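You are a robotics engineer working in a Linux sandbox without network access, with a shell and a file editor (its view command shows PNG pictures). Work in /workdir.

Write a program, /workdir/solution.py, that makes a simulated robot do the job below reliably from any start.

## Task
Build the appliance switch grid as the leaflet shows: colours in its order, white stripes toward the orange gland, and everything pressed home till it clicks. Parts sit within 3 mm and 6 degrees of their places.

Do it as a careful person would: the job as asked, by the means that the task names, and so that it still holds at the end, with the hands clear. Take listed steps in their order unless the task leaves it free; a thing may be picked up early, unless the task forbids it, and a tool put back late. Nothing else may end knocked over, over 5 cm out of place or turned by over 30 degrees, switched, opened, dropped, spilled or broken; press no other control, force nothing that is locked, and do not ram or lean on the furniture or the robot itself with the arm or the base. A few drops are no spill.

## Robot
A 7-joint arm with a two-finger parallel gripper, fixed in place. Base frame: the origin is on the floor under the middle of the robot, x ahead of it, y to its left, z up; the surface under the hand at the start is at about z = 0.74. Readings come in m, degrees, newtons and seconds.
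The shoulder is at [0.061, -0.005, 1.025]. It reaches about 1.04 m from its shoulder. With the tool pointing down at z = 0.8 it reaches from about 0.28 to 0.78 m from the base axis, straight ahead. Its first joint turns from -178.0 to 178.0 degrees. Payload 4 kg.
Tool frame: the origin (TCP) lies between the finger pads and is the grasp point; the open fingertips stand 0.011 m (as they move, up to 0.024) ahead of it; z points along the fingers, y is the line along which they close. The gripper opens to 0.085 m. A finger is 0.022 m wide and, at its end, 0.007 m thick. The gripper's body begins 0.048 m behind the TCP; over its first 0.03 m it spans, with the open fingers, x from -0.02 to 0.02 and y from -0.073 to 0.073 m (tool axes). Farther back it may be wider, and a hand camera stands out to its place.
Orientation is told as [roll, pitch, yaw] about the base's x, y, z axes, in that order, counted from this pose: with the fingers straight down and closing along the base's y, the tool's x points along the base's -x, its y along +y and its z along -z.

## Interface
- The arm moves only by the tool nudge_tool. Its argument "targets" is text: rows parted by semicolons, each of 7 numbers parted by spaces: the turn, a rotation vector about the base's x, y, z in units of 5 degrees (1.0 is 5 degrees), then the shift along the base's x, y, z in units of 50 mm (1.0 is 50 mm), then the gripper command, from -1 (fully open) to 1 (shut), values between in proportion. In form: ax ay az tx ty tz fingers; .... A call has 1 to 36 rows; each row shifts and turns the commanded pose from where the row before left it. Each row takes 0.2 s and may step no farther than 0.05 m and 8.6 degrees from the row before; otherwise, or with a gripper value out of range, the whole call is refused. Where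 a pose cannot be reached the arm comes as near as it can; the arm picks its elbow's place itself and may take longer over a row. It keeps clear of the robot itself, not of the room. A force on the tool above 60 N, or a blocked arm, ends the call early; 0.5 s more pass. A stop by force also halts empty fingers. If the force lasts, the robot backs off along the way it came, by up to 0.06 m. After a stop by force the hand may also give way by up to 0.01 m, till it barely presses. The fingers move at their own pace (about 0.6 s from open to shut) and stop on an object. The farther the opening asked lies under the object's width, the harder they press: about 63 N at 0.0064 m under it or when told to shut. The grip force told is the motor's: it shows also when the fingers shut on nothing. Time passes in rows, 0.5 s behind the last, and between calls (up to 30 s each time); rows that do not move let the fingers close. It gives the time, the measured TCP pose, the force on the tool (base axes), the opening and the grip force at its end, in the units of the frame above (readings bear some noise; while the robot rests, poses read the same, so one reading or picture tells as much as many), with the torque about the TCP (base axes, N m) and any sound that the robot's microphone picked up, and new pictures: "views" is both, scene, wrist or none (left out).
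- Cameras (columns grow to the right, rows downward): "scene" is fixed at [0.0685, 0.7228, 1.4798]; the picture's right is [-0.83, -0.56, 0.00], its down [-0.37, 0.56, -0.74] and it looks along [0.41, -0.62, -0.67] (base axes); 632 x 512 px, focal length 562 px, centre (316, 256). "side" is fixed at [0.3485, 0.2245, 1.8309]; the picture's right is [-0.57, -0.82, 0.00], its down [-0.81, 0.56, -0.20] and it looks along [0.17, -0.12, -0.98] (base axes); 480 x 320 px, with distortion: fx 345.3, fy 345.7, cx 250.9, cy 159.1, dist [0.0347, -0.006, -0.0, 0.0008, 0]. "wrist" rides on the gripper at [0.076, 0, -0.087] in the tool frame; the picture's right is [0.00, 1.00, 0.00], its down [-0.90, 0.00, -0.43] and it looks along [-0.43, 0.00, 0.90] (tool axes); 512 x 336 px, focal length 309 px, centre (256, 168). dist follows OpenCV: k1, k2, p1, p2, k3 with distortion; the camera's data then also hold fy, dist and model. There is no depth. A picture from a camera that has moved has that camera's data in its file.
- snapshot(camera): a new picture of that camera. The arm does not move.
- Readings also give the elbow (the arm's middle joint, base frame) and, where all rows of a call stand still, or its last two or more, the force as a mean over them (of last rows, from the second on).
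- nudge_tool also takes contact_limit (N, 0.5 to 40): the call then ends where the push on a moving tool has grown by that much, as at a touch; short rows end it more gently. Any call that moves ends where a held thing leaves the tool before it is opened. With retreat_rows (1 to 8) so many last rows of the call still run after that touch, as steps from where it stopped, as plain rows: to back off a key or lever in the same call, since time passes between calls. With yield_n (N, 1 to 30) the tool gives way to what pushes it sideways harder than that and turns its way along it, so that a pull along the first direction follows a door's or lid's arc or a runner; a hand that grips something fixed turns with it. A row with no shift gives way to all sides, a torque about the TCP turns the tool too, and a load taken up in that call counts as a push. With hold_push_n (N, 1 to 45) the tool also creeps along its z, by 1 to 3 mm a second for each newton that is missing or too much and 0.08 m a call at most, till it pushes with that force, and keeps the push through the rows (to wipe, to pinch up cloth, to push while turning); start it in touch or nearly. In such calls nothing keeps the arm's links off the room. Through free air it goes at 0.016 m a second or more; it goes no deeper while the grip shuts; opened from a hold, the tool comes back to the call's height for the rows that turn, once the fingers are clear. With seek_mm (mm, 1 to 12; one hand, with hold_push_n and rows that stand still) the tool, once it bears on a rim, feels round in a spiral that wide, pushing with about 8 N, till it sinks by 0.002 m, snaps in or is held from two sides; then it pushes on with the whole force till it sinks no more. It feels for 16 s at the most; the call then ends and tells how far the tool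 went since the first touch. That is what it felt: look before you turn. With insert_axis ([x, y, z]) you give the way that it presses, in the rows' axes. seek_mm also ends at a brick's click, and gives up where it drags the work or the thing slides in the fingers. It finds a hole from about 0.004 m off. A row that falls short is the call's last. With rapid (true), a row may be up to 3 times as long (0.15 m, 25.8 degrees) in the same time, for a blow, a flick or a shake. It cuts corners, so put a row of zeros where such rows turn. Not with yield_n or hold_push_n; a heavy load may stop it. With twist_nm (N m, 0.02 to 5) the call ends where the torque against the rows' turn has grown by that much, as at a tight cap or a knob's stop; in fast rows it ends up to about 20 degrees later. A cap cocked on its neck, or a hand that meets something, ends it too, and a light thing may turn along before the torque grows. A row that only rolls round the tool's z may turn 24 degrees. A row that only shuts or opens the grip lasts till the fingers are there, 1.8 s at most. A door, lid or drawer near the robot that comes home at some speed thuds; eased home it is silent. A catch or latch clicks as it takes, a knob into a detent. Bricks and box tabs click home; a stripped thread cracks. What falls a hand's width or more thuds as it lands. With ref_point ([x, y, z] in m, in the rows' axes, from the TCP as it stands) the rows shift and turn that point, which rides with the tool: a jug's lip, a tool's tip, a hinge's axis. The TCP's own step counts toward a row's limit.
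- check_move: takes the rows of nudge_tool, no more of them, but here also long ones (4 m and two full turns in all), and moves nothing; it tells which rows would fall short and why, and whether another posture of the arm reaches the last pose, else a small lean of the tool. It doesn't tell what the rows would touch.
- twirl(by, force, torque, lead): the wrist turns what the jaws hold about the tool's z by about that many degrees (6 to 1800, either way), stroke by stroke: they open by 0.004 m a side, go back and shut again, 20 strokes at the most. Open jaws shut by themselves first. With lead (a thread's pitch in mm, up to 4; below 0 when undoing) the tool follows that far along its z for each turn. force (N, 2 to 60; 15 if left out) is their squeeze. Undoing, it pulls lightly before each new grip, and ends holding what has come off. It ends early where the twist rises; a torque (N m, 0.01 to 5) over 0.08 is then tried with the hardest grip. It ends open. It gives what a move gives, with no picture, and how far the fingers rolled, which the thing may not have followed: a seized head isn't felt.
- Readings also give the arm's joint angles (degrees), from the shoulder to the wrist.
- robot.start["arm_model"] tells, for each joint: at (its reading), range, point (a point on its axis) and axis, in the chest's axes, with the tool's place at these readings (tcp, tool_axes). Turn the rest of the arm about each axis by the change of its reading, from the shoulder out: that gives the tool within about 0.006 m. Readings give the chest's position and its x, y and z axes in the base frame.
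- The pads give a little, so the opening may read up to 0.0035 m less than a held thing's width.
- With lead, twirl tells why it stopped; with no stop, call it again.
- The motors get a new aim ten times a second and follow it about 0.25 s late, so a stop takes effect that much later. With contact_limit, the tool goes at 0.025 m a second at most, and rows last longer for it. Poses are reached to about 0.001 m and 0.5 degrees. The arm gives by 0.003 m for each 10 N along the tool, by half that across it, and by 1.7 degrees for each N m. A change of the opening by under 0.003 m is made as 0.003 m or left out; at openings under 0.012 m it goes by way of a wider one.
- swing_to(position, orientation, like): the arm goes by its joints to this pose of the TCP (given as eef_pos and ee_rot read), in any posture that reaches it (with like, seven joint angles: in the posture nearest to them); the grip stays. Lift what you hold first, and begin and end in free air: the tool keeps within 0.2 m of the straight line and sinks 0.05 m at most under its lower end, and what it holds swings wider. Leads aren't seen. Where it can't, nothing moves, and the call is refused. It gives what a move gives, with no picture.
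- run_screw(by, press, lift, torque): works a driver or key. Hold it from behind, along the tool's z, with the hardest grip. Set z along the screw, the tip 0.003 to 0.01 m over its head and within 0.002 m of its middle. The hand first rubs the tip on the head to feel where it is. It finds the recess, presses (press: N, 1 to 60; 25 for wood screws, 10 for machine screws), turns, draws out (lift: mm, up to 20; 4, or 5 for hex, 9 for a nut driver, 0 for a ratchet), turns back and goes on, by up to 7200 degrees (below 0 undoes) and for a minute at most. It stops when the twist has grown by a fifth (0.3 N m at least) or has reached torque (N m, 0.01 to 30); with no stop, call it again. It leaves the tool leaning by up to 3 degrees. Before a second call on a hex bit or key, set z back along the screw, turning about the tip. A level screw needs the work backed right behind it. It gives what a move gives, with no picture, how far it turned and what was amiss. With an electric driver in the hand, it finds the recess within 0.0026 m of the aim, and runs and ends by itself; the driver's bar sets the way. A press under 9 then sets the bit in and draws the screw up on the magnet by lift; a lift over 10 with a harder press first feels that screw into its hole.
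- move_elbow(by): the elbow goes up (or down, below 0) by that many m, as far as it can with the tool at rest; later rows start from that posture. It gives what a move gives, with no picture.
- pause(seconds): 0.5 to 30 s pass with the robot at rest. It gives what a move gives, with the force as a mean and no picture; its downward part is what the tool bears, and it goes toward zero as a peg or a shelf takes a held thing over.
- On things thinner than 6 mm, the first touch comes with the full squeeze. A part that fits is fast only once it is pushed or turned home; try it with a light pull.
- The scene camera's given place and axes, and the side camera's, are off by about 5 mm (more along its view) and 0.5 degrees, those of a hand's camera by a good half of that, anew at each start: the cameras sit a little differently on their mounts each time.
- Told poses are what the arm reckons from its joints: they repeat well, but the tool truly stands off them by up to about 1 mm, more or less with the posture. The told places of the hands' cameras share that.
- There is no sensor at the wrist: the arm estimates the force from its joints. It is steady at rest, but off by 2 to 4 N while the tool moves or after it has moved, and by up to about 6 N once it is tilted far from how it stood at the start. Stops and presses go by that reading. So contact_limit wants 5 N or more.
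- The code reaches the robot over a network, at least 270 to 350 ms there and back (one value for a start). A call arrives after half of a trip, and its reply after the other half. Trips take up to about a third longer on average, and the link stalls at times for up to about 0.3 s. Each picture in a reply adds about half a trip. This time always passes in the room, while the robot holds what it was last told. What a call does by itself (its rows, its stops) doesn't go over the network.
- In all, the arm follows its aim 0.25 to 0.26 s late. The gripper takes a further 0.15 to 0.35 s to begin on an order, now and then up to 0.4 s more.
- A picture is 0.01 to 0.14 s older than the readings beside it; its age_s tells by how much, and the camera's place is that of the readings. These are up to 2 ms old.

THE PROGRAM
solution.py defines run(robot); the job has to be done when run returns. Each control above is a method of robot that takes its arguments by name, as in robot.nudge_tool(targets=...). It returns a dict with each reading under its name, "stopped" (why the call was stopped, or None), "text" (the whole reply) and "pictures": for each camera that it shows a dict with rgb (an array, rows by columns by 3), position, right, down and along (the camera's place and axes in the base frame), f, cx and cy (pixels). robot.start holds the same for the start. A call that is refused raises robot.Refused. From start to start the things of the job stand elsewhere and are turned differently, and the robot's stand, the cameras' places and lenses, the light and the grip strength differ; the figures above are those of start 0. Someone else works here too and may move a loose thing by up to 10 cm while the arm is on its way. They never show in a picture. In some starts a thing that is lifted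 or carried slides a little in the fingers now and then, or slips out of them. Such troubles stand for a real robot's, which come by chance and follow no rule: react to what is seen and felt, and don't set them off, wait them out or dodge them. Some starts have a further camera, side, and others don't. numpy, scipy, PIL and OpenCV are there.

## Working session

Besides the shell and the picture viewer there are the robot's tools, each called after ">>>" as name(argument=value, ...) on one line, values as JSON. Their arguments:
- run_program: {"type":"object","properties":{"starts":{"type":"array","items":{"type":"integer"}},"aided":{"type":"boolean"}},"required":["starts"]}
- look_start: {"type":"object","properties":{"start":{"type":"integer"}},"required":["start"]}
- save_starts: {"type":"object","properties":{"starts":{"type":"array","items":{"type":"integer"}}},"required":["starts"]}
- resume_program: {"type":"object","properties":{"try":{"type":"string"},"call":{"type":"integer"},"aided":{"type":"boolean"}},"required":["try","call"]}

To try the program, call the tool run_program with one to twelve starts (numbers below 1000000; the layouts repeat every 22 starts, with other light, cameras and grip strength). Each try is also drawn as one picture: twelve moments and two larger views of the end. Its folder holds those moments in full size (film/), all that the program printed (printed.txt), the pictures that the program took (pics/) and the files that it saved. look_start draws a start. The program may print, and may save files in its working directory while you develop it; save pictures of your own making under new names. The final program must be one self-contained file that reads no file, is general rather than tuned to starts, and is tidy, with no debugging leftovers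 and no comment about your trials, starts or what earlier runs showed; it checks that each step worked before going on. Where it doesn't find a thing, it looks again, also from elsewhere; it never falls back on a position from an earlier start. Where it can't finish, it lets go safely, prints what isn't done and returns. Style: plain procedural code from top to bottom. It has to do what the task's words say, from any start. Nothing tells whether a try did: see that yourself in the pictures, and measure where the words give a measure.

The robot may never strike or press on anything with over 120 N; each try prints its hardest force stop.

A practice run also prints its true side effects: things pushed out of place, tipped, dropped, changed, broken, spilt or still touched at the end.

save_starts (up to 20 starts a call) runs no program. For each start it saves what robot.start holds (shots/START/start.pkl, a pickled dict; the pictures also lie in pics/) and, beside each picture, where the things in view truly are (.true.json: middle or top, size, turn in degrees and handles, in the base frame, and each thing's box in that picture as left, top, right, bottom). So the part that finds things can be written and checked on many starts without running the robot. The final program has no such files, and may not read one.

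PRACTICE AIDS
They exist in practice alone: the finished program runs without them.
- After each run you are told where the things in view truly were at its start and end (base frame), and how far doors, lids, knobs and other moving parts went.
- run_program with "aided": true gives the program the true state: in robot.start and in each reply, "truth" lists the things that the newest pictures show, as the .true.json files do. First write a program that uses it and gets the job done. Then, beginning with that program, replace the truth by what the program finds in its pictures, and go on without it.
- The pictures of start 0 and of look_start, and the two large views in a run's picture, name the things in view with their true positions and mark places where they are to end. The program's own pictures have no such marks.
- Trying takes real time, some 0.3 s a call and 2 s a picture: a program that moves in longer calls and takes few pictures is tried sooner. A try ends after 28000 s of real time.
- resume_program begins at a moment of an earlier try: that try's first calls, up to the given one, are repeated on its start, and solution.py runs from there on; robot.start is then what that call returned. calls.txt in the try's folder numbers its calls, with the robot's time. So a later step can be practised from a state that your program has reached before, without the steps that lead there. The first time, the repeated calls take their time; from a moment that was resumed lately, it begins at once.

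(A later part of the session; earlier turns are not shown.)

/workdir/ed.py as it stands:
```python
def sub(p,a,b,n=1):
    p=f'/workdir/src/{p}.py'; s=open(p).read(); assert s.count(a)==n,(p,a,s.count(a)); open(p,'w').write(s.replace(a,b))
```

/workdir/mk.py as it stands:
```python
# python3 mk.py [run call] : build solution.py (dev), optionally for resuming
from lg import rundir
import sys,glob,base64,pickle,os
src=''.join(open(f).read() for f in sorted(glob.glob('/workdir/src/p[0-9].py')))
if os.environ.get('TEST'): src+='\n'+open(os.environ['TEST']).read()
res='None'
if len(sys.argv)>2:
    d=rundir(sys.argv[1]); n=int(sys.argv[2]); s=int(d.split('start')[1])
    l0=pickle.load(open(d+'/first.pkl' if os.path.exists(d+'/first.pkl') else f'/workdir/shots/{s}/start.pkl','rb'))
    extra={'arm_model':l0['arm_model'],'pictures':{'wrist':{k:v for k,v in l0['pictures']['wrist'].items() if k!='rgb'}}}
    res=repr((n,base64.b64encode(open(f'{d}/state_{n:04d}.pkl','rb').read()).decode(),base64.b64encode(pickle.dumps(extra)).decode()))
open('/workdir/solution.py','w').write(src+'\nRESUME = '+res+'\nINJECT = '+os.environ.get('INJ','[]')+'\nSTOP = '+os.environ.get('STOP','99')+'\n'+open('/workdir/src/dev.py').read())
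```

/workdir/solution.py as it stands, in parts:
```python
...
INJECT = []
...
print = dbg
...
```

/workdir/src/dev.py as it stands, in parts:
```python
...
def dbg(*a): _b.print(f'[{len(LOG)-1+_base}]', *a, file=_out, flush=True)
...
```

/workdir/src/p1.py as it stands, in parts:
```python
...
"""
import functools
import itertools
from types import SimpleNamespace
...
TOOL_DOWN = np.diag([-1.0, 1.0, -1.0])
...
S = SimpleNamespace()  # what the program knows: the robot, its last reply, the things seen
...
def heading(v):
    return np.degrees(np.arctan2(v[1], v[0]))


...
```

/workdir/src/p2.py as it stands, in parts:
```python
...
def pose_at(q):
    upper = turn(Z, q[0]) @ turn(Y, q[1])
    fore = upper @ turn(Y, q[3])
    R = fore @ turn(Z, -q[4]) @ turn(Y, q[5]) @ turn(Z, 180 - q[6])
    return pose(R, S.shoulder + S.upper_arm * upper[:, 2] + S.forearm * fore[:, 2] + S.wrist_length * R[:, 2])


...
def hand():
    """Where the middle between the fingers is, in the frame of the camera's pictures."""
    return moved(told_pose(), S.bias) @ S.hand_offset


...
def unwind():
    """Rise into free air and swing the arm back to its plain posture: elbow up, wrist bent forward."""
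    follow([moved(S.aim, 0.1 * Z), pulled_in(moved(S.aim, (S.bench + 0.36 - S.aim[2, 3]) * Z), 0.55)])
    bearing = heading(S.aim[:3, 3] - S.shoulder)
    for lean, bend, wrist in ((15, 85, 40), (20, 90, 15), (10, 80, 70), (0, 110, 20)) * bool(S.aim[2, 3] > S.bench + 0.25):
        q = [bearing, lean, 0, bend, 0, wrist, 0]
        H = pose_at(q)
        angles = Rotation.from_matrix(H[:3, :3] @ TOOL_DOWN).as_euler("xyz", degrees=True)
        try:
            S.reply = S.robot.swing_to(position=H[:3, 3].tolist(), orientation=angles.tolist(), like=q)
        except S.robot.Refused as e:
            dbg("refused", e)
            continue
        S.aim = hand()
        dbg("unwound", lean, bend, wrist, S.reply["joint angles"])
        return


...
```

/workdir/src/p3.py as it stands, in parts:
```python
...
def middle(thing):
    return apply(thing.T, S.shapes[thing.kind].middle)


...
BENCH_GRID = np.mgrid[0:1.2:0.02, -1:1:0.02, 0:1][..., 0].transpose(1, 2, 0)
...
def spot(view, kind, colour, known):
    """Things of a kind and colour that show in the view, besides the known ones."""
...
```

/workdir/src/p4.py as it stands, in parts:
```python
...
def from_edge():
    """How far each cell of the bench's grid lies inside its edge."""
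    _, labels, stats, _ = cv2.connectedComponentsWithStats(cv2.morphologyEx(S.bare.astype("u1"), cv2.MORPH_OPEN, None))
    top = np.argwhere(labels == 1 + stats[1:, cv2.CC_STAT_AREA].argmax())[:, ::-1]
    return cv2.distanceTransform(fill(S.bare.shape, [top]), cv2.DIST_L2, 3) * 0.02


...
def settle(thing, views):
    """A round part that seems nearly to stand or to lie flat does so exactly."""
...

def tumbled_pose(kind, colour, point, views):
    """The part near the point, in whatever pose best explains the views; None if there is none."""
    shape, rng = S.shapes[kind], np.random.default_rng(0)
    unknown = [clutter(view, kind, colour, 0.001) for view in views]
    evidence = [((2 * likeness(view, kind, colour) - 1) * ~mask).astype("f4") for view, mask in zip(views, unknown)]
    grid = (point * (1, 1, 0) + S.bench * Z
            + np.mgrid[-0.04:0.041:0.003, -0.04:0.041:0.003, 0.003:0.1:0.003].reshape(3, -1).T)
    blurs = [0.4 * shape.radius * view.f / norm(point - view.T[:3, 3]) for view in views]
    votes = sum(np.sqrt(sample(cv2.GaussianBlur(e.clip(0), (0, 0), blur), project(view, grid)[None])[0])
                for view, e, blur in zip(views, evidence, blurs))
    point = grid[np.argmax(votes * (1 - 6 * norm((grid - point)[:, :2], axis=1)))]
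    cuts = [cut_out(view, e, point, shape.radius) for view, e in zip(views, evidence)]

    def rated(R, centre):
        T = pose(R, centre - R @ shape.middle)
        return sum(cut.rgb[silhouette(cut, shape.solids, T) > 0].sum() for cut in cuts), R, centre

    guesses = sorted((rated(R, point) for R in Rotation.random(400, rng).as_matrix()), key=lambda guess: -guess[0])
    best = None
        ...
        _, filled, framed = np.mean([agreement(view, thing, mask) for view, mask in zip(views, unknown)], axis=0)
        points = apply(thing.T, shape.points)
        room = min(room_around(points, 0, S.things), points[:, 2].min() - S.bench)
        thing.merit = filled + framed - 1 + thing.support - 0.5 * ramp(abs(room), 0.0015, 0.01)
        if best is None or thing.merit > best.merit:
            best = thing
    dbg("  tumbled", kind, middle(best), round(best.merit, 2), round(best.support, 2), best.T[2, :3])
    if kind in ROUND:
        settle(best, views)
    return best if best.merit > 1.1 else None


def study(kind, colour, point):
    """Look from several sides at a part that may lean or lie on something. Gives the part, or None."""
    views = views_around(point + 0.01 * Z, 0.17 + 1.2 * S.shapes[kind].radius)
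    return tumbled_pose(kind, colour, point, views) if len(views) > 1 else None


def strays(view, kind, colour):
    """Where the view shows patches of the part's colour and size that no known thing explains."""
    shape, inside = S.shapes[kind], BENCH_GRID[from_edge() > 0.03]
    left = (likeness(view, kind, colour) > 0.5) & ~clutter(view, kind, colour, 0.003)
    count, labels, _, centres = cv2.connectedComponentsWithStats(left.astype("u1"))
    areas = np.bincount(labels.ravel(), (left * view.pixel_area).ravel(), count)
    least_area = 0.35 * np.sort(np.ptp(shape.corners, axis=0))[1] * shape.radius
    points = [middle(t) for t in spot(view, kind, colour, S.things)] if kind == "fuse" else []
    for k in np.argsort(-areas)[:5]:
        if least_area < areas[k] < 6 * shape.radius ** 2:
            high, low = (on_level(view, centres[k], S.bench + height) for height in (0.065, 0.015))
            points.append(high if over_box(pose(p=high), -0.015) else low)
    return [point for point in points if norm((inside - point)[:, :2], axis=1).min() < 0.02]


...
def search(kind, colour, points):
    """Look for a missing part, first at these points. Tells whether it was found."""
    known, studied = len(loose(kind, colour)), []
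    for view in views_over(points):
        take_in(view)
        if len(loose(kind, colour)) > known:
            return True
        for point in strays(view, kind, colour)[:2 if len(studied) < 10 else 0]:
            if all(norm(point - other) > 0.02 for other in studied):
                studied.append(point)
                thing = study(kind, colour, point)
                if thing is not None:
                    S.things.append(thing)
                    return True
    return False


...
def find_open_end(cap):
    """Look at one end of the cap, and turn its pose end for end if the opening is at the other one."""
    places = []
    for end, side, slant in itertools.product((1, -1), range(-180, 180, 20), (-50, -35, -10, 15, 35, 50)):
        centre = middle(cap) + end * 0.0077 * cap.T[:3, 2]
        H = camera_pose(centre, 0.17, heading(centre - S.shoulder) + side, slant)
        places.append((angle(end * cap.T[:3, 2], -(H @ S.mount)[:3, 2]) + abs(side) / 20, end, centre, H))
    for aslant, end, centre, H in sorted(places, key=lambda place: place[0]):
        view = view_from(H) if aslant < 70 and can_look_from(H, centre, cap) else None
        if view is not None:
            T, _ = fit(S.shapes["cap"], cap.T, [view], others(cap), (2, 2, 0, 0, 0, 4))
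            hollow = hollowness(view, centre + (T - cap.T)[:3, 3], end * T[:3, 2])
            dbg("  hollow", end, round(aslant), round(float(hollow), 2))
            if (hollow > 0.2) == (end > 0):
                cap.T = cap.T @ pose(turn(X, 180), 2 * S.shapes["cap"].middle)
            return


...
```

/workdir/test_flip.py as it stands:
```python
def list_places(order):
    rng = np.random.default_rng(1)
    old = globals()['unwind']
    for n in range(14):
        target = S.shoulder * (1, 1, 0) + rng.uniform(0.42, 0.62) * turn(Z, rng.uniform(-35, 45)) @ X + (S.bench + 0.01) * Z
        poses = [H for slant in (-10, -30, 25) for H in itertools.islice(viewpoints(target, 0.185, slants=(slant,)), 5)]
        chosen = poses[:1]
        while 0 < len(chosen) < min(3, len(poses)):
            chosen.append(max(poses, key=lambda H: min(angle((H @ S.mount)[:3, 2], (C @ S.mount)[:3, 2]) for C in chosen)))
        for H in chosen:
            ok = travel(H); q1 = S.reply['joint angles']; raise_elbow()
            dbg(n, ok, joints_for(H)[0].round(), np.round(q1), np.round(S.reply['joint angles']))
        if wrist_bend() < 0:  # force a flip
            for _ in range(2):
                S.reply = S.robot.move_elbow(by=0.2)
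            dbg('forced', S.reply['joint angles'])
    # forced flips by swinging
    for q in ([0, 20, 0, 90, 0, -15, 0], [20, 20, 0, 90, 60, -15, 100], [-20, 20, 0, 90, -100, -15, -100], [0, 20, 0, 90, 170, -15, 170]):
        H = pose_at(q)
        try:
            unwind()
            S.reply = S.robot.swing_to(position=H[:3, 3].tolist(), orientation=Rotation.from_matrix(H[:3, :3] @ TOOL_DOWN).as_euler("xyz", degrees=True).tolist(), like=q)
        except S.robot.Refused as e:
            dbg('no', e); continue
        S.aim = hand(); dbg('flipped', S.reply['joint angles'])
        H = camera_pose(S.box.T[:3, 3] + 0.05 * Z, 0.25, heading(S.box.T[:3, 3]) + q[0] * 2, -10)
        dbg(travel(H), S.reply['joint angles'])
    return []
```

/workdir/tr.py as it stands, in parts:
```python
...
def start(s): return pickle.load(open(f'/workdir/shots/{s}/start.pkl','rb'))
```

```bash
cd /workdir; tail -n +4 runs/029_start0/out.txt | sed -e 's/\. */ /g' -e 's/  */ /g' | cut -c1-170
```

```text
[52] 0 True [ 41 33 0 109 -0 22 0 ] [ 30 35 -16 109 23 24 -21 ] [ 30 35 -16 109 23 24 -21 ]
[53] 0 True [ 74 47 0 125 100 49 -170 ] [ 66 48 -11 125 101 56 -168 ] [ 66 48 -11 125 101 56 -168 ]
[55] 0 True [ 8 47 0 125 -100 49 170 ] [-28 64 -53 124 46 -5 36 ] [-28 64 -53 124 46 -5 36 ]
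[57] forced [3 9, 47 2, -5 0, 125 0, 79 9, -45 1, -9 2]
[58] 1 True [ 41 27 0 123 -0 14 0 ] [ 62 29 28 124 136 -20 -137 ] [ 62 29 28 124 136 -20 -137 ]
[61] unwound 15 85 40 [40 3, 15 1, -1 6, 85 0, 0 9, 40 0, -0 7]
[63] 1 True [ 87 36 0 136 87 50 -170 ] [ 114 40 38 138 86 27 -168 ] [ 104 37 24 137 87 36 -169 ]
[67] 1 True [ -5 36 0 136 -87 50 170 ] [-48 59 -65 135 14 3 71 ] [-20 38 -19 136 -86 39 169 ]
[69] 2 True [ -1 21 0 112 -0 32 0 ] [ 22 22 32 112 -23 35 22 ] [ 9 21 14 112 -11 32 10 ]
[71] 2 True [ 36 32 0 130 88 49 -157 ] [ 81 51 69 132 5 4 -77 ] [ 48 33 17 131 87 40 -157 ]
[74] 2 True [-38 32 0 130 -88 49 157 ] [-82 56 -67 129 11 5 65 ] [-54 34 -21 130 -85 37 157 ]
[75] 3 True [-2 32 0 92 -0 41 0 ] [ 12 33 23 92 -20 43 17 ] [ 12 33 23 92 -20 43 17 ]
[77] 3 True [ 26 38 0 114 86 46 -142 ] [ 67 55 66 116 -17 9 -52 ] [ 37 38 16 115 82 36 -141 ]
[80] 3 True [-31 38 0 114 -86 46 142 ] [-70 60 -65 112 24 10 48 ] [-44 39 -18 114 -80 35 140 ]
[83] 4 True [-33 34 0 108 -0 23 0 ] [-11 37 33 109 -43 30 39 ] [-23 34 15 108 -22 24 20 ]
[84] 4 True [ -0 47 0 124 100 48 -169 ] [ 37 62 57 125 -28 -4 -52 ] [ 37 62 57 125 -28 -4 -52 ]
[86] 4 True [ -65 47 0 124 -100 48 169 ] [-69 47 -4 124 -99 45 168 ] [-69 47 -4 124 -99 45 168 ]
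[88] 5 True [ 8 30 0 95 -0 39 0 ] [ 25 32 25 96 -21 42 18 ] [15 30 10 95 -8 40 7 ]
[90] 5 True [ 37 37 0 117 87 46 -145 ] [ 78 53 64 118 3 8 -72 ] [ 48 37 16 117 83 37 -144 ]
[93] 5 True [-21 37 0 117 -87 46 145 ] [-61 58 -64 115 21 9 51 ] [-33 38 -16 116 -82 37 143 ]
[94] 6 True [ 28 30 0 116 -0 18 0 ] [ 42 31 20 117 -31 21 30 ] [ 42 31 20 117 -31 21 30 ]
[96] 6 True [ 69 37 0 131 89 50 -164 ] [ 110 52 61 133 64 6 -142 ] [ 85 38 21 132 88 37 -164 ]
[99] 6 True [-13 37 0 131 -89 50 164 ] [-55 59 -64 130 15 4 67 ] [-30 39 -22 131 -86 36 163 ]
[101] 7 True [ 1 21 0 112 -0 32 0 ] [ 22 22 28 113 -20 34 20 ] [ 22 21 28 113 -20 34 20 ]
[104] 7 True [ 39 32 0 131 88 49 -158 ] [ 84 53 71 132 -16 4 -57 ] [ 49 32 15 131 87 41 -157 ]
[107] 7 True [-36 32 0 131 -88 49 158 ] [-80 56 -67 129 13 4 64 ] [-52 34 -21 130 -85 37 156 ]
[108] 8 True [ -3 17 0 118 -0 30 0 ] [ 13 17 20 118 -13 31 13 ] [ 13 17 20 118 -13 31 13 ]
[110] 8 True [ 39 31 0 135 87 50 -162 ] [ 85 51 72 137 2 3 -76 ] [ 56 32 24 136 86 37 -161 ]
[113] 8 True [-44 31 0 135 -87 50 162 ] [-88 54 -67 134 -3 3 81 ] [-58 32 -18 135 -85 40 161 ]
[114] 9 True [-14 28 0 121 -0 15 0 ] [ 3 29 23 121 -37 20 36 ] [ 3 29 23 121 -37 20 36 ]
[117] 9 True [ 30 36 0 135 88 50 -168 ] [ 75 57 69 137 -41 4 -39 ] [ 40 36 13 135 88 42 -168 ]
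[121] 9 True [-58 36 0 135 -88 50 168 ] [-101 60 -65 133 22 3 61 ] [-73 38 -19 134 -86 39 167 ]
[122] 10 True [-13 30 0 95 -0 39 0 ] [ 3 31 24 95 -20 42 17 ] [ 3 31 24 95 -20 42 17 ]
[124] 10 True [ 17 37 0 117 87 46 -145 ] [ 58 55 67 118 -18 8 -52 ] [ 30 37 19 117 82 35 -143 ]
[127] 10 True [-42 37 0 117 -87 46 145 ] [-82 58 -64 115 20 9 52 ] [-53 38 -15 116 -83 38 144 ]
[128] 11 True [ 43 33 0 110 -0 21 0 ] [ 55 33 17 111 -26 23 24 ] [ 55 33 17 111 -26 23 24 ]
[129] 11 True [ 77 47 0 126 100 49 -171 ] [ 68 48 -13 126 101 58 -169 ] [ 68 48 -13 126 101 58 -169 ]
[131] 11 True [ 10 47 0 126 -100 49 171 ] [-26 64 -53 125 51 -6 32 ] [-26 64 -53 125 51 -6 32 ]
[133] forced [7 1, 46 9, -3 5, 125 9, 80 0, -46 2, -8 8]
[136] unwound 15 85 40 [22 3, 15 0, -0 5, 85 2, -0 3, 39 7, 0 3]
[137] 12 True [23 42 0 91 -0 32 0 ] [23 42 -0 91 1 32 -1 ] [23 42 -0 91 1 32 -1 ]
[139] 12 True [ 50 50 0 110 96 45 -154 ] [ 84 64 56 111 1 4 -77 ] [ 61 50 17 110 91 33 -154 ]
[142] 12 True [ -7 42 0 112 -87 46 145 ] [-44 62 -62 111 23 10 53 ] [-21 44 -20 112 -80 34 144 ]
[143] 13 True [-21 36 0 103 -22 32 66 ] [ -8 37 20 103 -40 38 81 ] [ -8 37 20 103 -40 38 81 ]
[145] 13 True [-16 43 0 85 -5 53 -73 ] [ 12 53 54 86 -49 68 -40 ] [-12 43 8 85 -12 54 -67 ]
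[147] 13 True [ 24 38 0 125 89 49 -158 ] [ 64 53 60 127 42 6 -117 ] [ 41 40 24 126 85 34 -156 ]
[149] unwound 15 85 40 [-6 8, 15 0, -0 7, 84 8, 0 2, 40 4, -0 3]
[150] flipped [0 9, 19 9, 1 3, 89 9, 0 6, -14 5, -1 0]
[151] True [43 1, 30 5, 55 5, 103 8, -38 8, 47 7, 34 4]
[153] unwound 15 85 40 [5 6, 15 0, 0 0, 84 7, 0 0, 40 5, 0 0]
[154] flipped [19 6, 19 9, -0 1, 89 9, 61 6, -15 0, 98 2]
[157] unwound 15 85 40 [13 8, 15 0, -2 4, 85 1, 1 2, 39 9, -0 4]
[158] True [-8 9, 26 5, -10 0, 97 1, -9 3, 46 2, 51 0]
[160] unwound 15 85 40 [5 1, 15 1, 0 1, 84 8, -0 2, 40 3, 0 3]
[161] flipped [-19 5, 19 9, 1 0, 90 3, -98 9, -14 4, -101 3]
[164] unwound 15 85 40 [-5 7, 15 0, 1 3, 84 8, -1 1, 40 4, 1 1]
[165] True [20 8, 26 0, 10 7, 97 8, 9 7, 46 1, -52 3]
[167] unwound 15 85 40 [5 9, 15 0, -0 1, 85 1, -0 4, 39 8, 0 6]
[168] flipped [0 5, 20 1, 0 8, 90 0, 168 8, -15 0, 171 4]
[172] unwound 15 85 40 [5 3, 15 0, -0 3, 84 9, 0 0, 40 1, 0 0]
[173] True [5 0, 23 2, -0 6, 102 0, 0 1, 39 6, -0 1]
[173] The switch grid is built 
[174] real time 452 in calls 434 pictures 21
```

```bash
cd /workdir; python3 - <<'E'
from ed import sub
sub('p2', '''    bearing = heading(S.aim[:3, 3] - S.shoulder)
    for lean, bend, wrist in ((15, 85, 40), (20, 90, 15), (10, 80, 70), (0, 110, 20)) * bool(S.aim[2, 3] > S.bench + 0.25):
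        q = [bearing, lean, 0, bend, 0, wrist, 0]
        H = pose_at(q)
        angles = Rotation.from_matrix(H[:3, :3] @ TOOL_DOWN).as_euler("xyz", degrees=True)
        try:
            S.reply = S.robot.swing_to(position=H[:3, 3].tolist(), orientation=angles.tolist(), like=q)
        except S.robot.Refused as e:
            dbg("refused", e)
            continue
        S.aim = hand()
        dbg("unwound", lean, bend, wrist, S.reply["joint angles"])
        return
''','''    q = [float(heading(S.aim[:3, 3] - S.shoulder)), 15, 0, 85, 0, 40, 0]
    angles = Rotation.from_matrix(pose_at(q)[:3, :3] @ TOOL_DOWN).as_euler("xyz", degrees=True)
    if S.aim[2, 3] > S.bench + 0.25:
        with contextlib.suppress(S.robot.Refused):
            S.reply = S.robot.swing_to(position=pose_at(q)[:3, 3].tolist(), orientation=angles.tolist(), like=q)
            S.aim = hand()
    dbg("unwound", S.reply["joint angles"])
''')
sub('p2','''        try:
            S.reply = S.robot.move_elbow(by=0.2)
        except S.robot.Refused:
            return
''','''        with contextlib.suppress(S.robot.Refused):
            S.reply = S.robot.move_elbow(by=0.2)
''')
sub('p1','import functools\n','import contextlib\nimport functools\n')
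sub('p4','for slant in (-10, -30, 25) for H','for slant in (-10, -30, 10) for H')
sub('p4','range(-180, 180, 20), (-50, -35, -10, 15, 35, 50))','range(-180, 180, 20), (-50, -35, -10, 15))')
sub('p4','''def tumbled_pose(kind, colour, point, views):
    """The part near the point, in whatever pose best explains the views; None if there is none."""''','''def tumbled_pose(kind, colour, point, leeway, views):
    """The part within the leeway of the point, in whatever pose best explains the views."""''')
sub('p4','(1 - 6 * norm((grid - point)[:, :2], axis=1))','(1 - (norm((grid - point)[:, :2], axis=1) / leeway) ** 2)')
sub('p4','''        settle(best, views)
    return best if best.merit > 1.1 else None
''','''        settle(best, views)
    return best
''')
sub('p4','''    return tumbled_pose(kind, colour, point, views) if len(views) > 1 else None
''','''    things = [tumbled_pose(kind, colour, point, leeway, views) for leeway in (0.015, 0.07) if len(views) > 1]
    return max((thing for thing in things if thing.merit > 1.1), key=lambda thing: thing.merit, default=None)
''')
sub('p4','''def strays(view, kind, colour):
    """Where the view shows patches of the part's colour and size that no known thing explains."""
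    shape, inside = S.shapes[kind], BENCH_GRID[from_edge() > 0.03]
''','''def strays(view, kind, colour):
    """Where the view shows patches of the part's colour and size that no known thing explains."""
    shape, inside, points = S.shapes[kind], BENCH_GRID[from_edge() > 0.03], []
''')
sub('p4','''    points = [middle(t) for t in spot(view, kind, colour, S.things)] if kind == "fuse" else []
''','')
sub('p4','''        for point in strays(view, kind, colour)[:2 if len(studied) < 10 else 0]:
            if all(norm(point - other) > 0.02 for other in studied):
''','''        likely = [middle(t) for t in spot(view, kind, colour, S.things)] if kind == "fuse" else []
        for point in likely + strays(view, kind, colour)[:2 if len(studied) < 10 else 0]:
            if all(norm(point - other) > 0.02 for other in studied):
''')
E
grep -n "" runs/028_start0/out.txt | sed -n '1,200p' | cut -c1-150 | grep -v -e push -e sight -e eased -e shift | head -70
```

```text
1:[450] ===== 15 fuse brown clock 1004.2
2:[453] in rack 0.93
3:[453] brown fuse [ 0.67 -0.18  0.75] tilt 0 merit 0 grip 6 0 0.43 final
4:[455] in rack 0.8
6:[458]   miss [ 0.01  0.31 -0.79] gap 0.0061
7:[461] The brown fuse slipped out of the fingers.
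8:[465] in rack 0.88
9:[467] in rack 0.89
10:[467] brown fuse [ 0.67 -0.18  0.75] tilt 0 merit 0 grip 6 0 0.43 final
11:[469] in rack 0.83
13:[472]   miss [ 0.09 -0.04 -0.28] gap 0.0065
14:[476] The brown fuse slipped out of the fingers.
15:[480] in rack 0.4
16:[482] in rack 0.42
17:[493]   tumbled fuse [ 0.67 -0.16  0.75] 1.4 0.8 [-0.62 -0.78  0.08]
18:[493] brown fuse [ 0.67 -0.16  0.75] tilt 90 merit 1.4 grip 6 25 5.75 (array([ 0.56, -0.14,  0.74]), 0, 65)
19:[495] last look 0.75 0.91
21:[498]   miss [ 0.41 -0.26  0.17] gap 0.0061
22:[502]   load 0.76 [-1.65  0.01  0.93] [-0.   -0.1  -0.01]
23:[504]   down at [-0.4   0.84 -0.97]
24:[517]   tumbled fuse [ 0.53 -0.12  0.74] 0.28 0.38 [0.05 0.07 1.  ]
25:[520] in rack 0.88
26:[520] brown fuse [ 0.67 -0.27  0.75] tilt 0 merit 0 grip 6 5 0.48 final
27:[526] in rack 0.74
29:[529]   miss [ 0.78  0.53 -0.2 ] gap 0.0061
30:[562]   load 0.7 [-0.06  0.    0.01] [-0.01 -0.27 -0.  ]
31:[564]   down at [ 1.93 -1.13 24.2 ]
32:[566]   load 0.66 [ 0.06  0.   -1.01] [-0.    0.02 -0.  ]
33:[568]   down at [ 0.27  0.58 -0.29]
34:[585]   tumbled fuse [ 0.54 -0.2   0.75] 1.47 0.85 [ 0.   -0.01  1.  ]
35:[585] brown fuse [ 0.54 -0.2   0.75] tilt 0 merit 1.47 grip 6 0 0.01 final
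36:[588] last look 0.79 0.67
38:[591]   miss [ 0.24 -0.38 -0.4 ] gap 0.0061
39:[624]   load 0.75 [-0.04  0.    0.04] [ 0.   -0.31 -0.  ]
40:[626]   down at [ 0.6  -0.45 -0.14]
41:[642]   tumbled fuse [ 0.54 -0.18  0.75] 1.49 0.86 [ 0.    0.01 -1.  ]
42:[642] brown fuse [ 0.54 -0.18  0.75] tilt 180 merit 1.49 grip 6 0 0.01 final
43:[645] last look 0.9 0.7
45:[648]   miss [-0.26  0.26 -0.38] gap 0.0061
46:[654]   load 0.83 [-0.12 -0.    0.93] [-0.   -0.02 -0.  ]
48:[656]   touch at -1.7 [ 0.24 -0.63]
50:[659]   seated 0.79 [-0.05 -0.01 -0.13] [ 0.01 -0.08  0.  ]
51:[659] ===== 16 fuse brown clock 1470.7
52:[685]   tumbled fuse [0.4  0.57 0.75] 0.41 0.24 [ 0.59  0.44 -0.68]
53:[709]   tumbled fuse [0.63 0.41 0.77] 0.49 0.5 [ 0.95  0.28 -0.1 ]
54:[731]   tumbled fuse [ 0.53 -0.12  0.73] 0.33 0.43 [-0.11 -0.    0.99]
55:[749]   tumbled fuse [ 0.52 -0.12  0.74] 0.36 0.37 [ 0.09  0.29 -0.95]
56:[781]   tumbled fuse [0.19 0.49 0.85] -0.01 0.32 [-0.9   0.2   0.38]
57:[800]   tumbled fuse [0.76 0.52 0.75] 0.24 0.14 [-0.07 -0.34 -0.94]
58:[828]   tumbled fuse [0.67 0.12 0.75] 0.63 0.58 [-0.5  -0.44 -0.74]
59:[853]   tumbled fuse [ 0.67 -0.    0.75] 0.73 0.49 [-0.34  0.45  0.83]
60:[859]   tumbled fuse [ 0.82 -0.23  0.85] -0.06 0.31 [-0.05 -0.62  0.78]
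61:[884]   tumbled fuse [ 0.73 -0.21  0.84] 0.11 0.3 [-0.29 -0.06 -0.95]
62:[1231] Stopped: there is no place to look from. Not fitted: brown fuse, black fuse, red fuse, black cap, black cap.
63:[1232] real time 1741 in calls 1671 pictures 65
```

```bash
cd /workdir; python3 - <<'E'
from ed import sub
sub('dev', "        _pickle.dump(robot.start, open('first.pkl', 'wb'));", """        if INJECT and isinstance(INJECT[0], dict):
            rng = np.random.default_rng(int(abs(sum(robot.start['eef_pos'])) * 1e4)); chance = INJECT.pop(0)
            for k, kind in enumerate(['frame'] * 2 + ['switch'] * 4 + ['holder'] * 4 + ['fuse'] * 4 + ['cap'] * 4 + ['plate']):
                if rng.random() < chance.get(kind, 0): INJECT.append((k + 1, 'travel', round(rng.uniform(0.05, 0.55), 2)))
            _b.print('[0] inject', INJECT, file=_out)
        _pickle.dump(robot.start, open('first.pkl', 'wb'));""")
E
INJ="[dict(fuse=0.35,cap=0.5)]" python3 mk.py; python3 -m py_compile solution.py; nproc; free -g; df -h /workdir | tail -1
```

```text
2
               total        used        free      shared  buff/cache   available
Mem:               3           0           3           0           0           3
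Swap:              0           0           0
/dev/vda        252G  1.9G   80G   3% /
```

>>> run_program(starts=[28,29,32,11,12,13])

```text
start 28: the program ran to its end; ended at 1603 s after 751 calls; force stops 0; side effects: none; picture: runs/030_start28/film.png
truly, at the start (base frame, m): red fuse middle [0.72, -0.277, 0.753], turned -90.0 degrees; grid frame middle [0.456, 0.155, 0.745], turned -6.0 degrees; grid frame middle [0.828, 0.328, 0.745], turned -54.0 degrees; washer switch middle [0.636, -0.225, 0.752], turned -19.0 degrees; fridge switch middle [0.531, -0.34, 0.752], turned 55.0 degrees; hood switch middle [0.619, -0.316, 0.752], turned 144.0 degrees; hob switch middle [0.441, -0.088, 0.752], turned -76.0 degrees; fuse holder middle [0.521, -0.221, 0.752], turned 24.0 degrees; fuse holder middle [0.438, -0.004, 0.752], turned 79.0 degrees; fuse holder middle [0.77, 0.069, 0.752], turned 33.0 degrees; fuse holder middle [0.651, -0.43, 0.752], turned -180.0 degrees; fuse cap middle [0.638, -0.169, 0.748], turned 89.0 degrees; fuse cap middle [0.466, 0.431, 0.748], turned 55.0 degrees; fuse cap middle [0.71, 0.159, 0.748], turned -179.0 degrees; fuse cap middle [0.734, 0.221, 0.748], turned -78.0 degrees; cover plate middle [0.605, 0.372, 0.773], turned -90.0 degrees
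truly, at the end (base frame, m): grid frame middle [0.65, 0.0, 0.791], turned -90.0 degrees; grid frame middle [0.59, 0.0, 0.791], turned -90.0 degrees; washer switch middle [0.649, 0.042, 0.793], turned -90.0 degrees; fridge switch middle [0.649, 0.014, 0.793], turned -90.0 degrees; hood switch middle [0.65, -0.014, 0.793], turned -90.0 degrees; hob switch middle [0.65, -0.042, 0.793], turned -90.0 degrees; fuse holder middle [0.589, 0.014, 0.791], turned -90.0 degrees; fuse holder middle [0.589, 0.042, 0.791], turned -90.0 degrees; fuse holder middle [0.59, -0.014, 0.791], turned 90.0 degrees; fuse holder middle [0.59, -0.042, 0.791], turned 90.0 degrees; fuse cap middle [0.589, 0.014, 0.817], turned -162.0 degrees; fuse cap middle [0.589, 0.042, 0.817], turned 106.0 degrees; fuse cap middle [0.59, -0.014, 0.817], turned 71.0 degrees; fuse cap middle [0.59, -0.042, 0.817], turned 133.0 degrees; cover plate middle [0.62, 0.0, 0.8], turned -90.0 degrees; leaflet middle [0.923, -0.029, 0.873], turned -93.0 degrees

start 29: the program ran to its end; ended at 2368 s after 1080 calls; force stops 0; side effects: none; picture: runs/030_start29/film.png
truly, at the start (base frame, m): brown fuse middle [0.72, -0.232, 0.753], turned -90.0 degrees; brown fuse middle [0.72, -0.322, 0.753], turned -90.0 degrees; black fuse middle [0.72, -0.187, 0.753], turned -90.0 degrees; red fuse middle [0.72, -0.277, 0.753], turned -90.0 degrees; grid frame middle [0.387, 0.147, 0.745], turned 109.0 degrees; grid frame middle [0.596, 0.174, 0.745], turned -19.0 degrees; washer switch middle [0.451, -0.278, 0.752], turned -116.0 degrees; fridge switch middle [0.751, -0.103, 0.752], turned -114.0 degrees; hood switch middle [0.448, -0.054, 0.752], turned 22.0 degrees; hob switch middle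 [0.47, -0.184, 0.752], turned -151.0 degrees; fuse holder middle [0.586, -0.23, 0.752], turned 112.0 degrees; fuse holder middle [0.464, -0.417, 0.752], turned -9.0 degrees; fuse holder middle [0.671, -0.434, 0.752], turned 59.0 degrees; fuse holder middle [0.76, -0.408, 0.752], turned -8.0 degrees; fuse cap middle [0.862, 0.265, 0.748], turned 113.0 degrees; fuse cap middle [0.708, 0.272, 0.748], turned -114.0 degrees
truly, at the end (base frame, m): grid frame middle [0.65, 0.0, 0.791], turned 90.0 degrees; grid frame middle [0.59, 0.0, 0.791], turned -90.0 degrees; washer switch middle [0.649, 0.042, 0.793], turned -90.0 degrees; fridge switch middle [0.649, 0.014, 0.793], turned -90.0 degrees; hood switch middle [0.649, -0.014, 0.793], turned -90.0 degrees; hob switch middle [0.649, -0.042, 0.793], turned -90.0 degrees; fuse holder middle [0.59, 0.042, 0.791], turned -90.0 degrees; fuse holder middle [0.589, 0.014, 0.791], turned 90.0 degrees; fuse holder middle [0.59, -0.014, 0.791], turned 90.0 degrees; fuse holder middle [0.589, -0.042, 0.791], turned 90.0 degrees; fuse cap middle [0.59, -0.014, 0.817], turned -69.0 degrees; fuse cap middle [0.589, 0.014, 0.817], turned 12.0 degrees; fuse cap middle [0.589, -0.042, 0.817], turned -48.0 degrees; fuse cap middle [0.59, 0.042, 0.817], turned -32.0 degrees; cover plate middle [0.62, 0.0, 0.8], turned -90.0 degrees; leaflet middle [0.934, -0.047, 0.873], turned -100.0 degrees

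start 32: the program ran to its end; ended at 1993 s after 942 calls; force stops 0; side effects: none; picture: runs/030_start32/film.png
truly, at the start (base frame, m): brown fuse middle [0.67, -0.032, 0.753], turned -90.0 degrees; brown fuse middle [0.67, -0.122, 0.753], turned -90.0 degrees; black fuse middle [0.67, 0.013, 0.753], turned -90.0 degrees; red fuse middle [0.67, -0.077, 0.753], turned -90.0 degrees; grid frame middle [0.448, 0.356, 0.745], turned 18.0 degrees; grid frame middle [0.563, 0.424, 0.745], turned -91.0 degrees; washer switch middle [0.424, -0.062, 0.752], turned 5.0 degrees; fridge switch middle [0.381, 0.206, 0.752], turned -131.0 degrees; hood switch middle [0.367, 0.084, 0.752], turned 19.0 degrees; hob switch middle [0.793, -0.074, 0.752], turned 79.0 degrees; fuse holder middle [0.573, 0.031, 0.752], turned 178.0 degrees; fuse holder middle [0.414, -0.185, 0.752], turned 98.0 degrees; fuse holder middle [0.564, -0.05, 0.752], turned 0.0 degrees; fuse holder middle [0.502, -0.189, 0.752], turned -74.0 degrees; fuse cap middle [0.717, 0.11, 0.748], turned -161.0 degrees; fuse cap middle [0.727, 0.279, 0.748], turned 32.0 degrees
truly, at the end (base frame, m): grid frame middle [0.6, 0.2, 0.791], turned -90.0 degrees; grid frame middle [0.54, 0.2, 0.791], turned -90.0 degrees; washer switch middle [0.599, 0.242, 0.793], turned -90.0 degrees; fridge switch middle [0.599, 0.214, 0.793], turned -90.0 degrees; hood switch middle [0.599, 0.186, 0.793], turned -90.0 degrees; hob switch middle [0.599, 0.158, 0.793], turned -90.0 degrees; fuse holder middle [0.539, 0.158, 0.791], turned -90.0 degrees; fuse holder middle [0.539, 0.242, 0.791], turned 90.0 degrees; fuse holder middle [0.539, 0.186, 0.791], turned -90.0 degrees; fuse holder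 middle [0.539, 0.214, 0.791], turned -90.0 degrees; fuse cap middle [0.539, 0.242, 0.817], turned -116.0 degrees; fuse cap middle [0.539, 0.158, 0.817], turned 111.0 degrees; fuse cap middle [0.539, 0.214, 0.817], turned 41.0 degrees; fuse cap middle [0.539, 0.186, 0.817], turned -4.0 degrees; cover plate middle [0.57, 0.2, 0.8], turned -90.0 degrees; leaflet middle [0.874, 0.236, 0.873], turned -96.0 degrees

start 11: the program ran to its end; ended at 1642 s after 796 calls; force stops 0; side effects: none; picture: runs/030_start11/film.png
truly, at the start (base frame, m): brown fuse middle [0.72, -0.022, 0.753], turned -90.0 degrees; grid frame middle [0.556, 0.512, 0.745], turned -85.0 degrees; grid frame middle [0.667, 0.495, 0.745], turned -85.0 degrees; washer switch middle [0.571, 0.068, 0.752], turned 43.0 degrees; fridge switch middle [0.663, 0.095, 0.752], turned -113.0 degrees; hood switch middle [0.784, 0.041, 0.752], turned 118.0 degrees; hob switch middle [0.657, -0.008, 0.752], turned -48.0 degrees; fuse holder middle [0.56, -0.07, 0.752], turned -73.0 degrees; fuse holder middle [0.487, 0.066, 0.752], turned 10.0 degrees; fuse holder middle [0.483, 0.173, 0.752], turned -44.0 degrees; fuse holder middle [0.703, -0.137, 0.752], turned 170.0 degrees; fuse cap middle [0.806, 0.567, 0.748], turned 85.0 degrees; fuse cap middle [0.594, 0.152, 0.748], turned 2.0 degrees; fuse cap middle [0.348, 0.342, 0.748], turned -163.0 degrees; fuse cap middle [0.736, 0.421, 0.748], turned 2.0 degrees; cover plate middle [0.605, 0.672, 0.773], turned -90.0 degrees
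truly, at the end (base frame, m): grid frame middle [0.65, 0.3, 0.791], turned -90.0 degrees; grid frame middle [0.59, 0.3, 0.791], turned -90.0 degrees; washer switch middle [0.649, 0.342, 0.793], turned -90.0 degrees; fridge switch middle [0.649, 0.314, 0.793], turned -90.0 degrees; hood switch middle [0.649, 0.286, 0.793], turned -90.0 degrees; hob switch middle [0.649, 0.258, 0.793], turned -90.0 degrees; fuse holder middle [0.589, 0.286, 0.791], turned -90.0 degrees; fuse holder middle [0.59, 0.342, 0.791], turned 90.0 degrees; fuse holder middle [0.589, 0.314, 0.791], turned 90.0 degrees; fuse holder middle [0.589, 0.258, 0.791], turned -90.0 degrees; fuse cap middle [0.589, 0.258, 0.817], turned 106.0 degrees; fuse cap middle [0.589, 0.314, 0.817], turned 83.0 degrees; fuse cap middle [0.59, 0.342, 0.817], turned -119.0 degrees; fuse cap middle [0.589, 0.286, 0.817], turned 172.0 degrees; cover plate middle [0.62, 0.3, 0.8], turned -90.0 degrees; leaflet middle [0.885, 0.313, 0.873], turned -85.0 degrees

start 12: the program ran to its end; ended at 1503 s after 730 calls; force stops 0; side effects: none; picture: runs/030_start12/film.png
truly, at the start (base frame, m): brown fuse middle [0.67, -0.232, 0.753], turned -90.0 degrees; brown fuse middle [0.67, -0.322, 0.753], turned -90.0 degrees; black fuse middle [0.67, -0.187, 0.753], turned -90.0 degrees; red fuse middle [0.67, -0.277, 0.753], turned -90.0 degrees; grid frame middle [0.459, 0.226, 0.745], turned 24.0 degrees; grid frame middle [0.633, 0.205, 0.745], turned -115.0 degrees; washer switch middle [0.355, 0.005, 0.752], turned 163.0 degrees; fridge switch middle [0.53, -0.382, 0.752], turned -9.0 degrees; hood switch middle [0.647, -0.415, 0.752], turned 49.0 degrees; hob switch middle [0.731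, -0.381, 0.752], turned 85.0 degrees; fuse holder middle [0.437, 0.11, 0.752], turned 42.0 degrees; fuse holder middle [0.733, -0.041, 0.752], turned 59.0 degrees; fuse holder middle [0.314, -0.191, 0.752], turned 20.0 degrees; fuse holder middle [0.546, -0.194, 0.752], turned -150.0 degrees; fuse cap middle [0.592, -0.134, 0.748], turned 116.0 degrees; fuse cap middle [0.762, 0.247, 0.748], turned -67.0 degrees
truly, at the end (base frame, m): grid frame middle [0.6, 0.0, 0.791], turned -90.0 degrees; grid frame middle [0.54, 0.0, 0.791], turned -90.0 degrees; washer switch middle [0.599, 0.042, 0.793], turned -90.0 degrees; fridge switch middle [0.599, 0.014, 0.793], turned -90.0 degrees; hood switch middle [0.599, -0.014, 0.793], turned -90.0 degrees; hob switch middle [0.6, -0.042, 0.793], turned -90.0 degrees; fuse holder middle [0.54, 0.014, 0.791], turned -90.0 degrees; fuse holder middle [0.539, -0.042, 0.791], turned 90.0 degrees; fuse holder middle [0.54, 0.042, 0.791], turned -90.0 degrees; fuse holder middle [0.54, -0.014, 0.791], turned 90.0 degrees; fuse cap middle [0.54, 0.042, 0.817], turned -65.0 degrees; fuse cap middle [0.539, -0.042, 0.817], turned 173.0 degrees; fuse cap middle [0.54, 0.014, 0.817], turned -173.0 degrees; fuse cap middle [0.54, -0.014, 0.817], turned 127.0 degrees; cover plate middle [0.57, 0.0, 0.8], turned -90.0 degrees; leaflet middle [0.889, -0.018, 0.873], turned -86.0 degrees

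start 13: the program ran to its end; ended at 217 s after 99 calls; force stops 0; side effects: none; picture: runs/030_start13/film.png
truly, at the start (base frame, m): brown fuse middle [0.72, -0.133, 0.753], turned -90.0 degrees; brown fuse middle [0.72, -0.223, 0.753], turned -90.0 degrees; black fuse middle [0.72, -0.088, 0.753], turned -90.0 degrees; red fuse middle [0.72, -0.178, 0.753], turned -90.0 degrees; grid frame middle [0.369, 0.212, 0.745], turned -91.0 degrees; grid frame middle [0.85, 0.472, 0.745], turned 77.0 degrees; washer switch middle [0.711, -0.272, 0.752], turned -126.0 degrees; fridge switch middle [0.663, -0.054, 0.752], turned -179.0 degrees; hood switch middle [0.559, -0.132, 0.752], turned 173.0 degrees; hob switch middle [0.583, -0.22, 0.752], turned -121.0 degrees; fuse holder middle [0.467, 0.006, 0.752], turned -153.0 degrees; fuse holder middle [0.748, 0.065, 0.752], turned 164.0 degrees; fuse holder middle [0.896, -0.252, 0.752], turned -8.0 degrees; fuse holder middle [0.463, -0.238, 0.752], turned 92.0 degrees; fuse cap middle [0.779, 0.494, 0.748], turned -162.0 degrees; fuse cap middle [0.751, 0.2, 0.748], turned 10.0 degrees
truly, at the end (base frame, m): grid frame middle [0.65, 0.1, 0.791], turned -90.0 degrees; grid frame middle [0.85, 0.472, 0.745], turned 77.0 degrees; washer switch middle [0.711, -0.272, 0.752], turned -126.0 degrees; fridge switch middle [0.663, -0.054, 0.752], turned -179.0 degrees; hood switch middle [0.559, -0.132, 0.752], turned 173.0 degrees; hob switch middle [0.583, -0.22, 0.752], turned -121.0 degrees; fuse holder middle [0.467, 0.006, 0.752], turned -153.0 degrees; fuse holder middle [0.748, 0.065, 0.752], turned 164.0 degrees; fuse holder middle [0.896, -0.252, 0.752], turned -8.0 degrees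; fuse holder middle [0.463, -0.238, 0.752], turned 92.0 degrees; fuse cap middle [0.522, 0.279, 0.748], turned -84.0 degrees; fuse cap middle [0.751, 0.2, 0.748], turned 10.0 degrees; fuse cap middle [0.645, 0.284, 0.748], turned -19.0 degrees; fuse cap middle [0.438, 0.315, 0.748], turned -25.0 degrees; cover plate middle [0.605, 0.472, 0.773], turned -90.0 degrees
```

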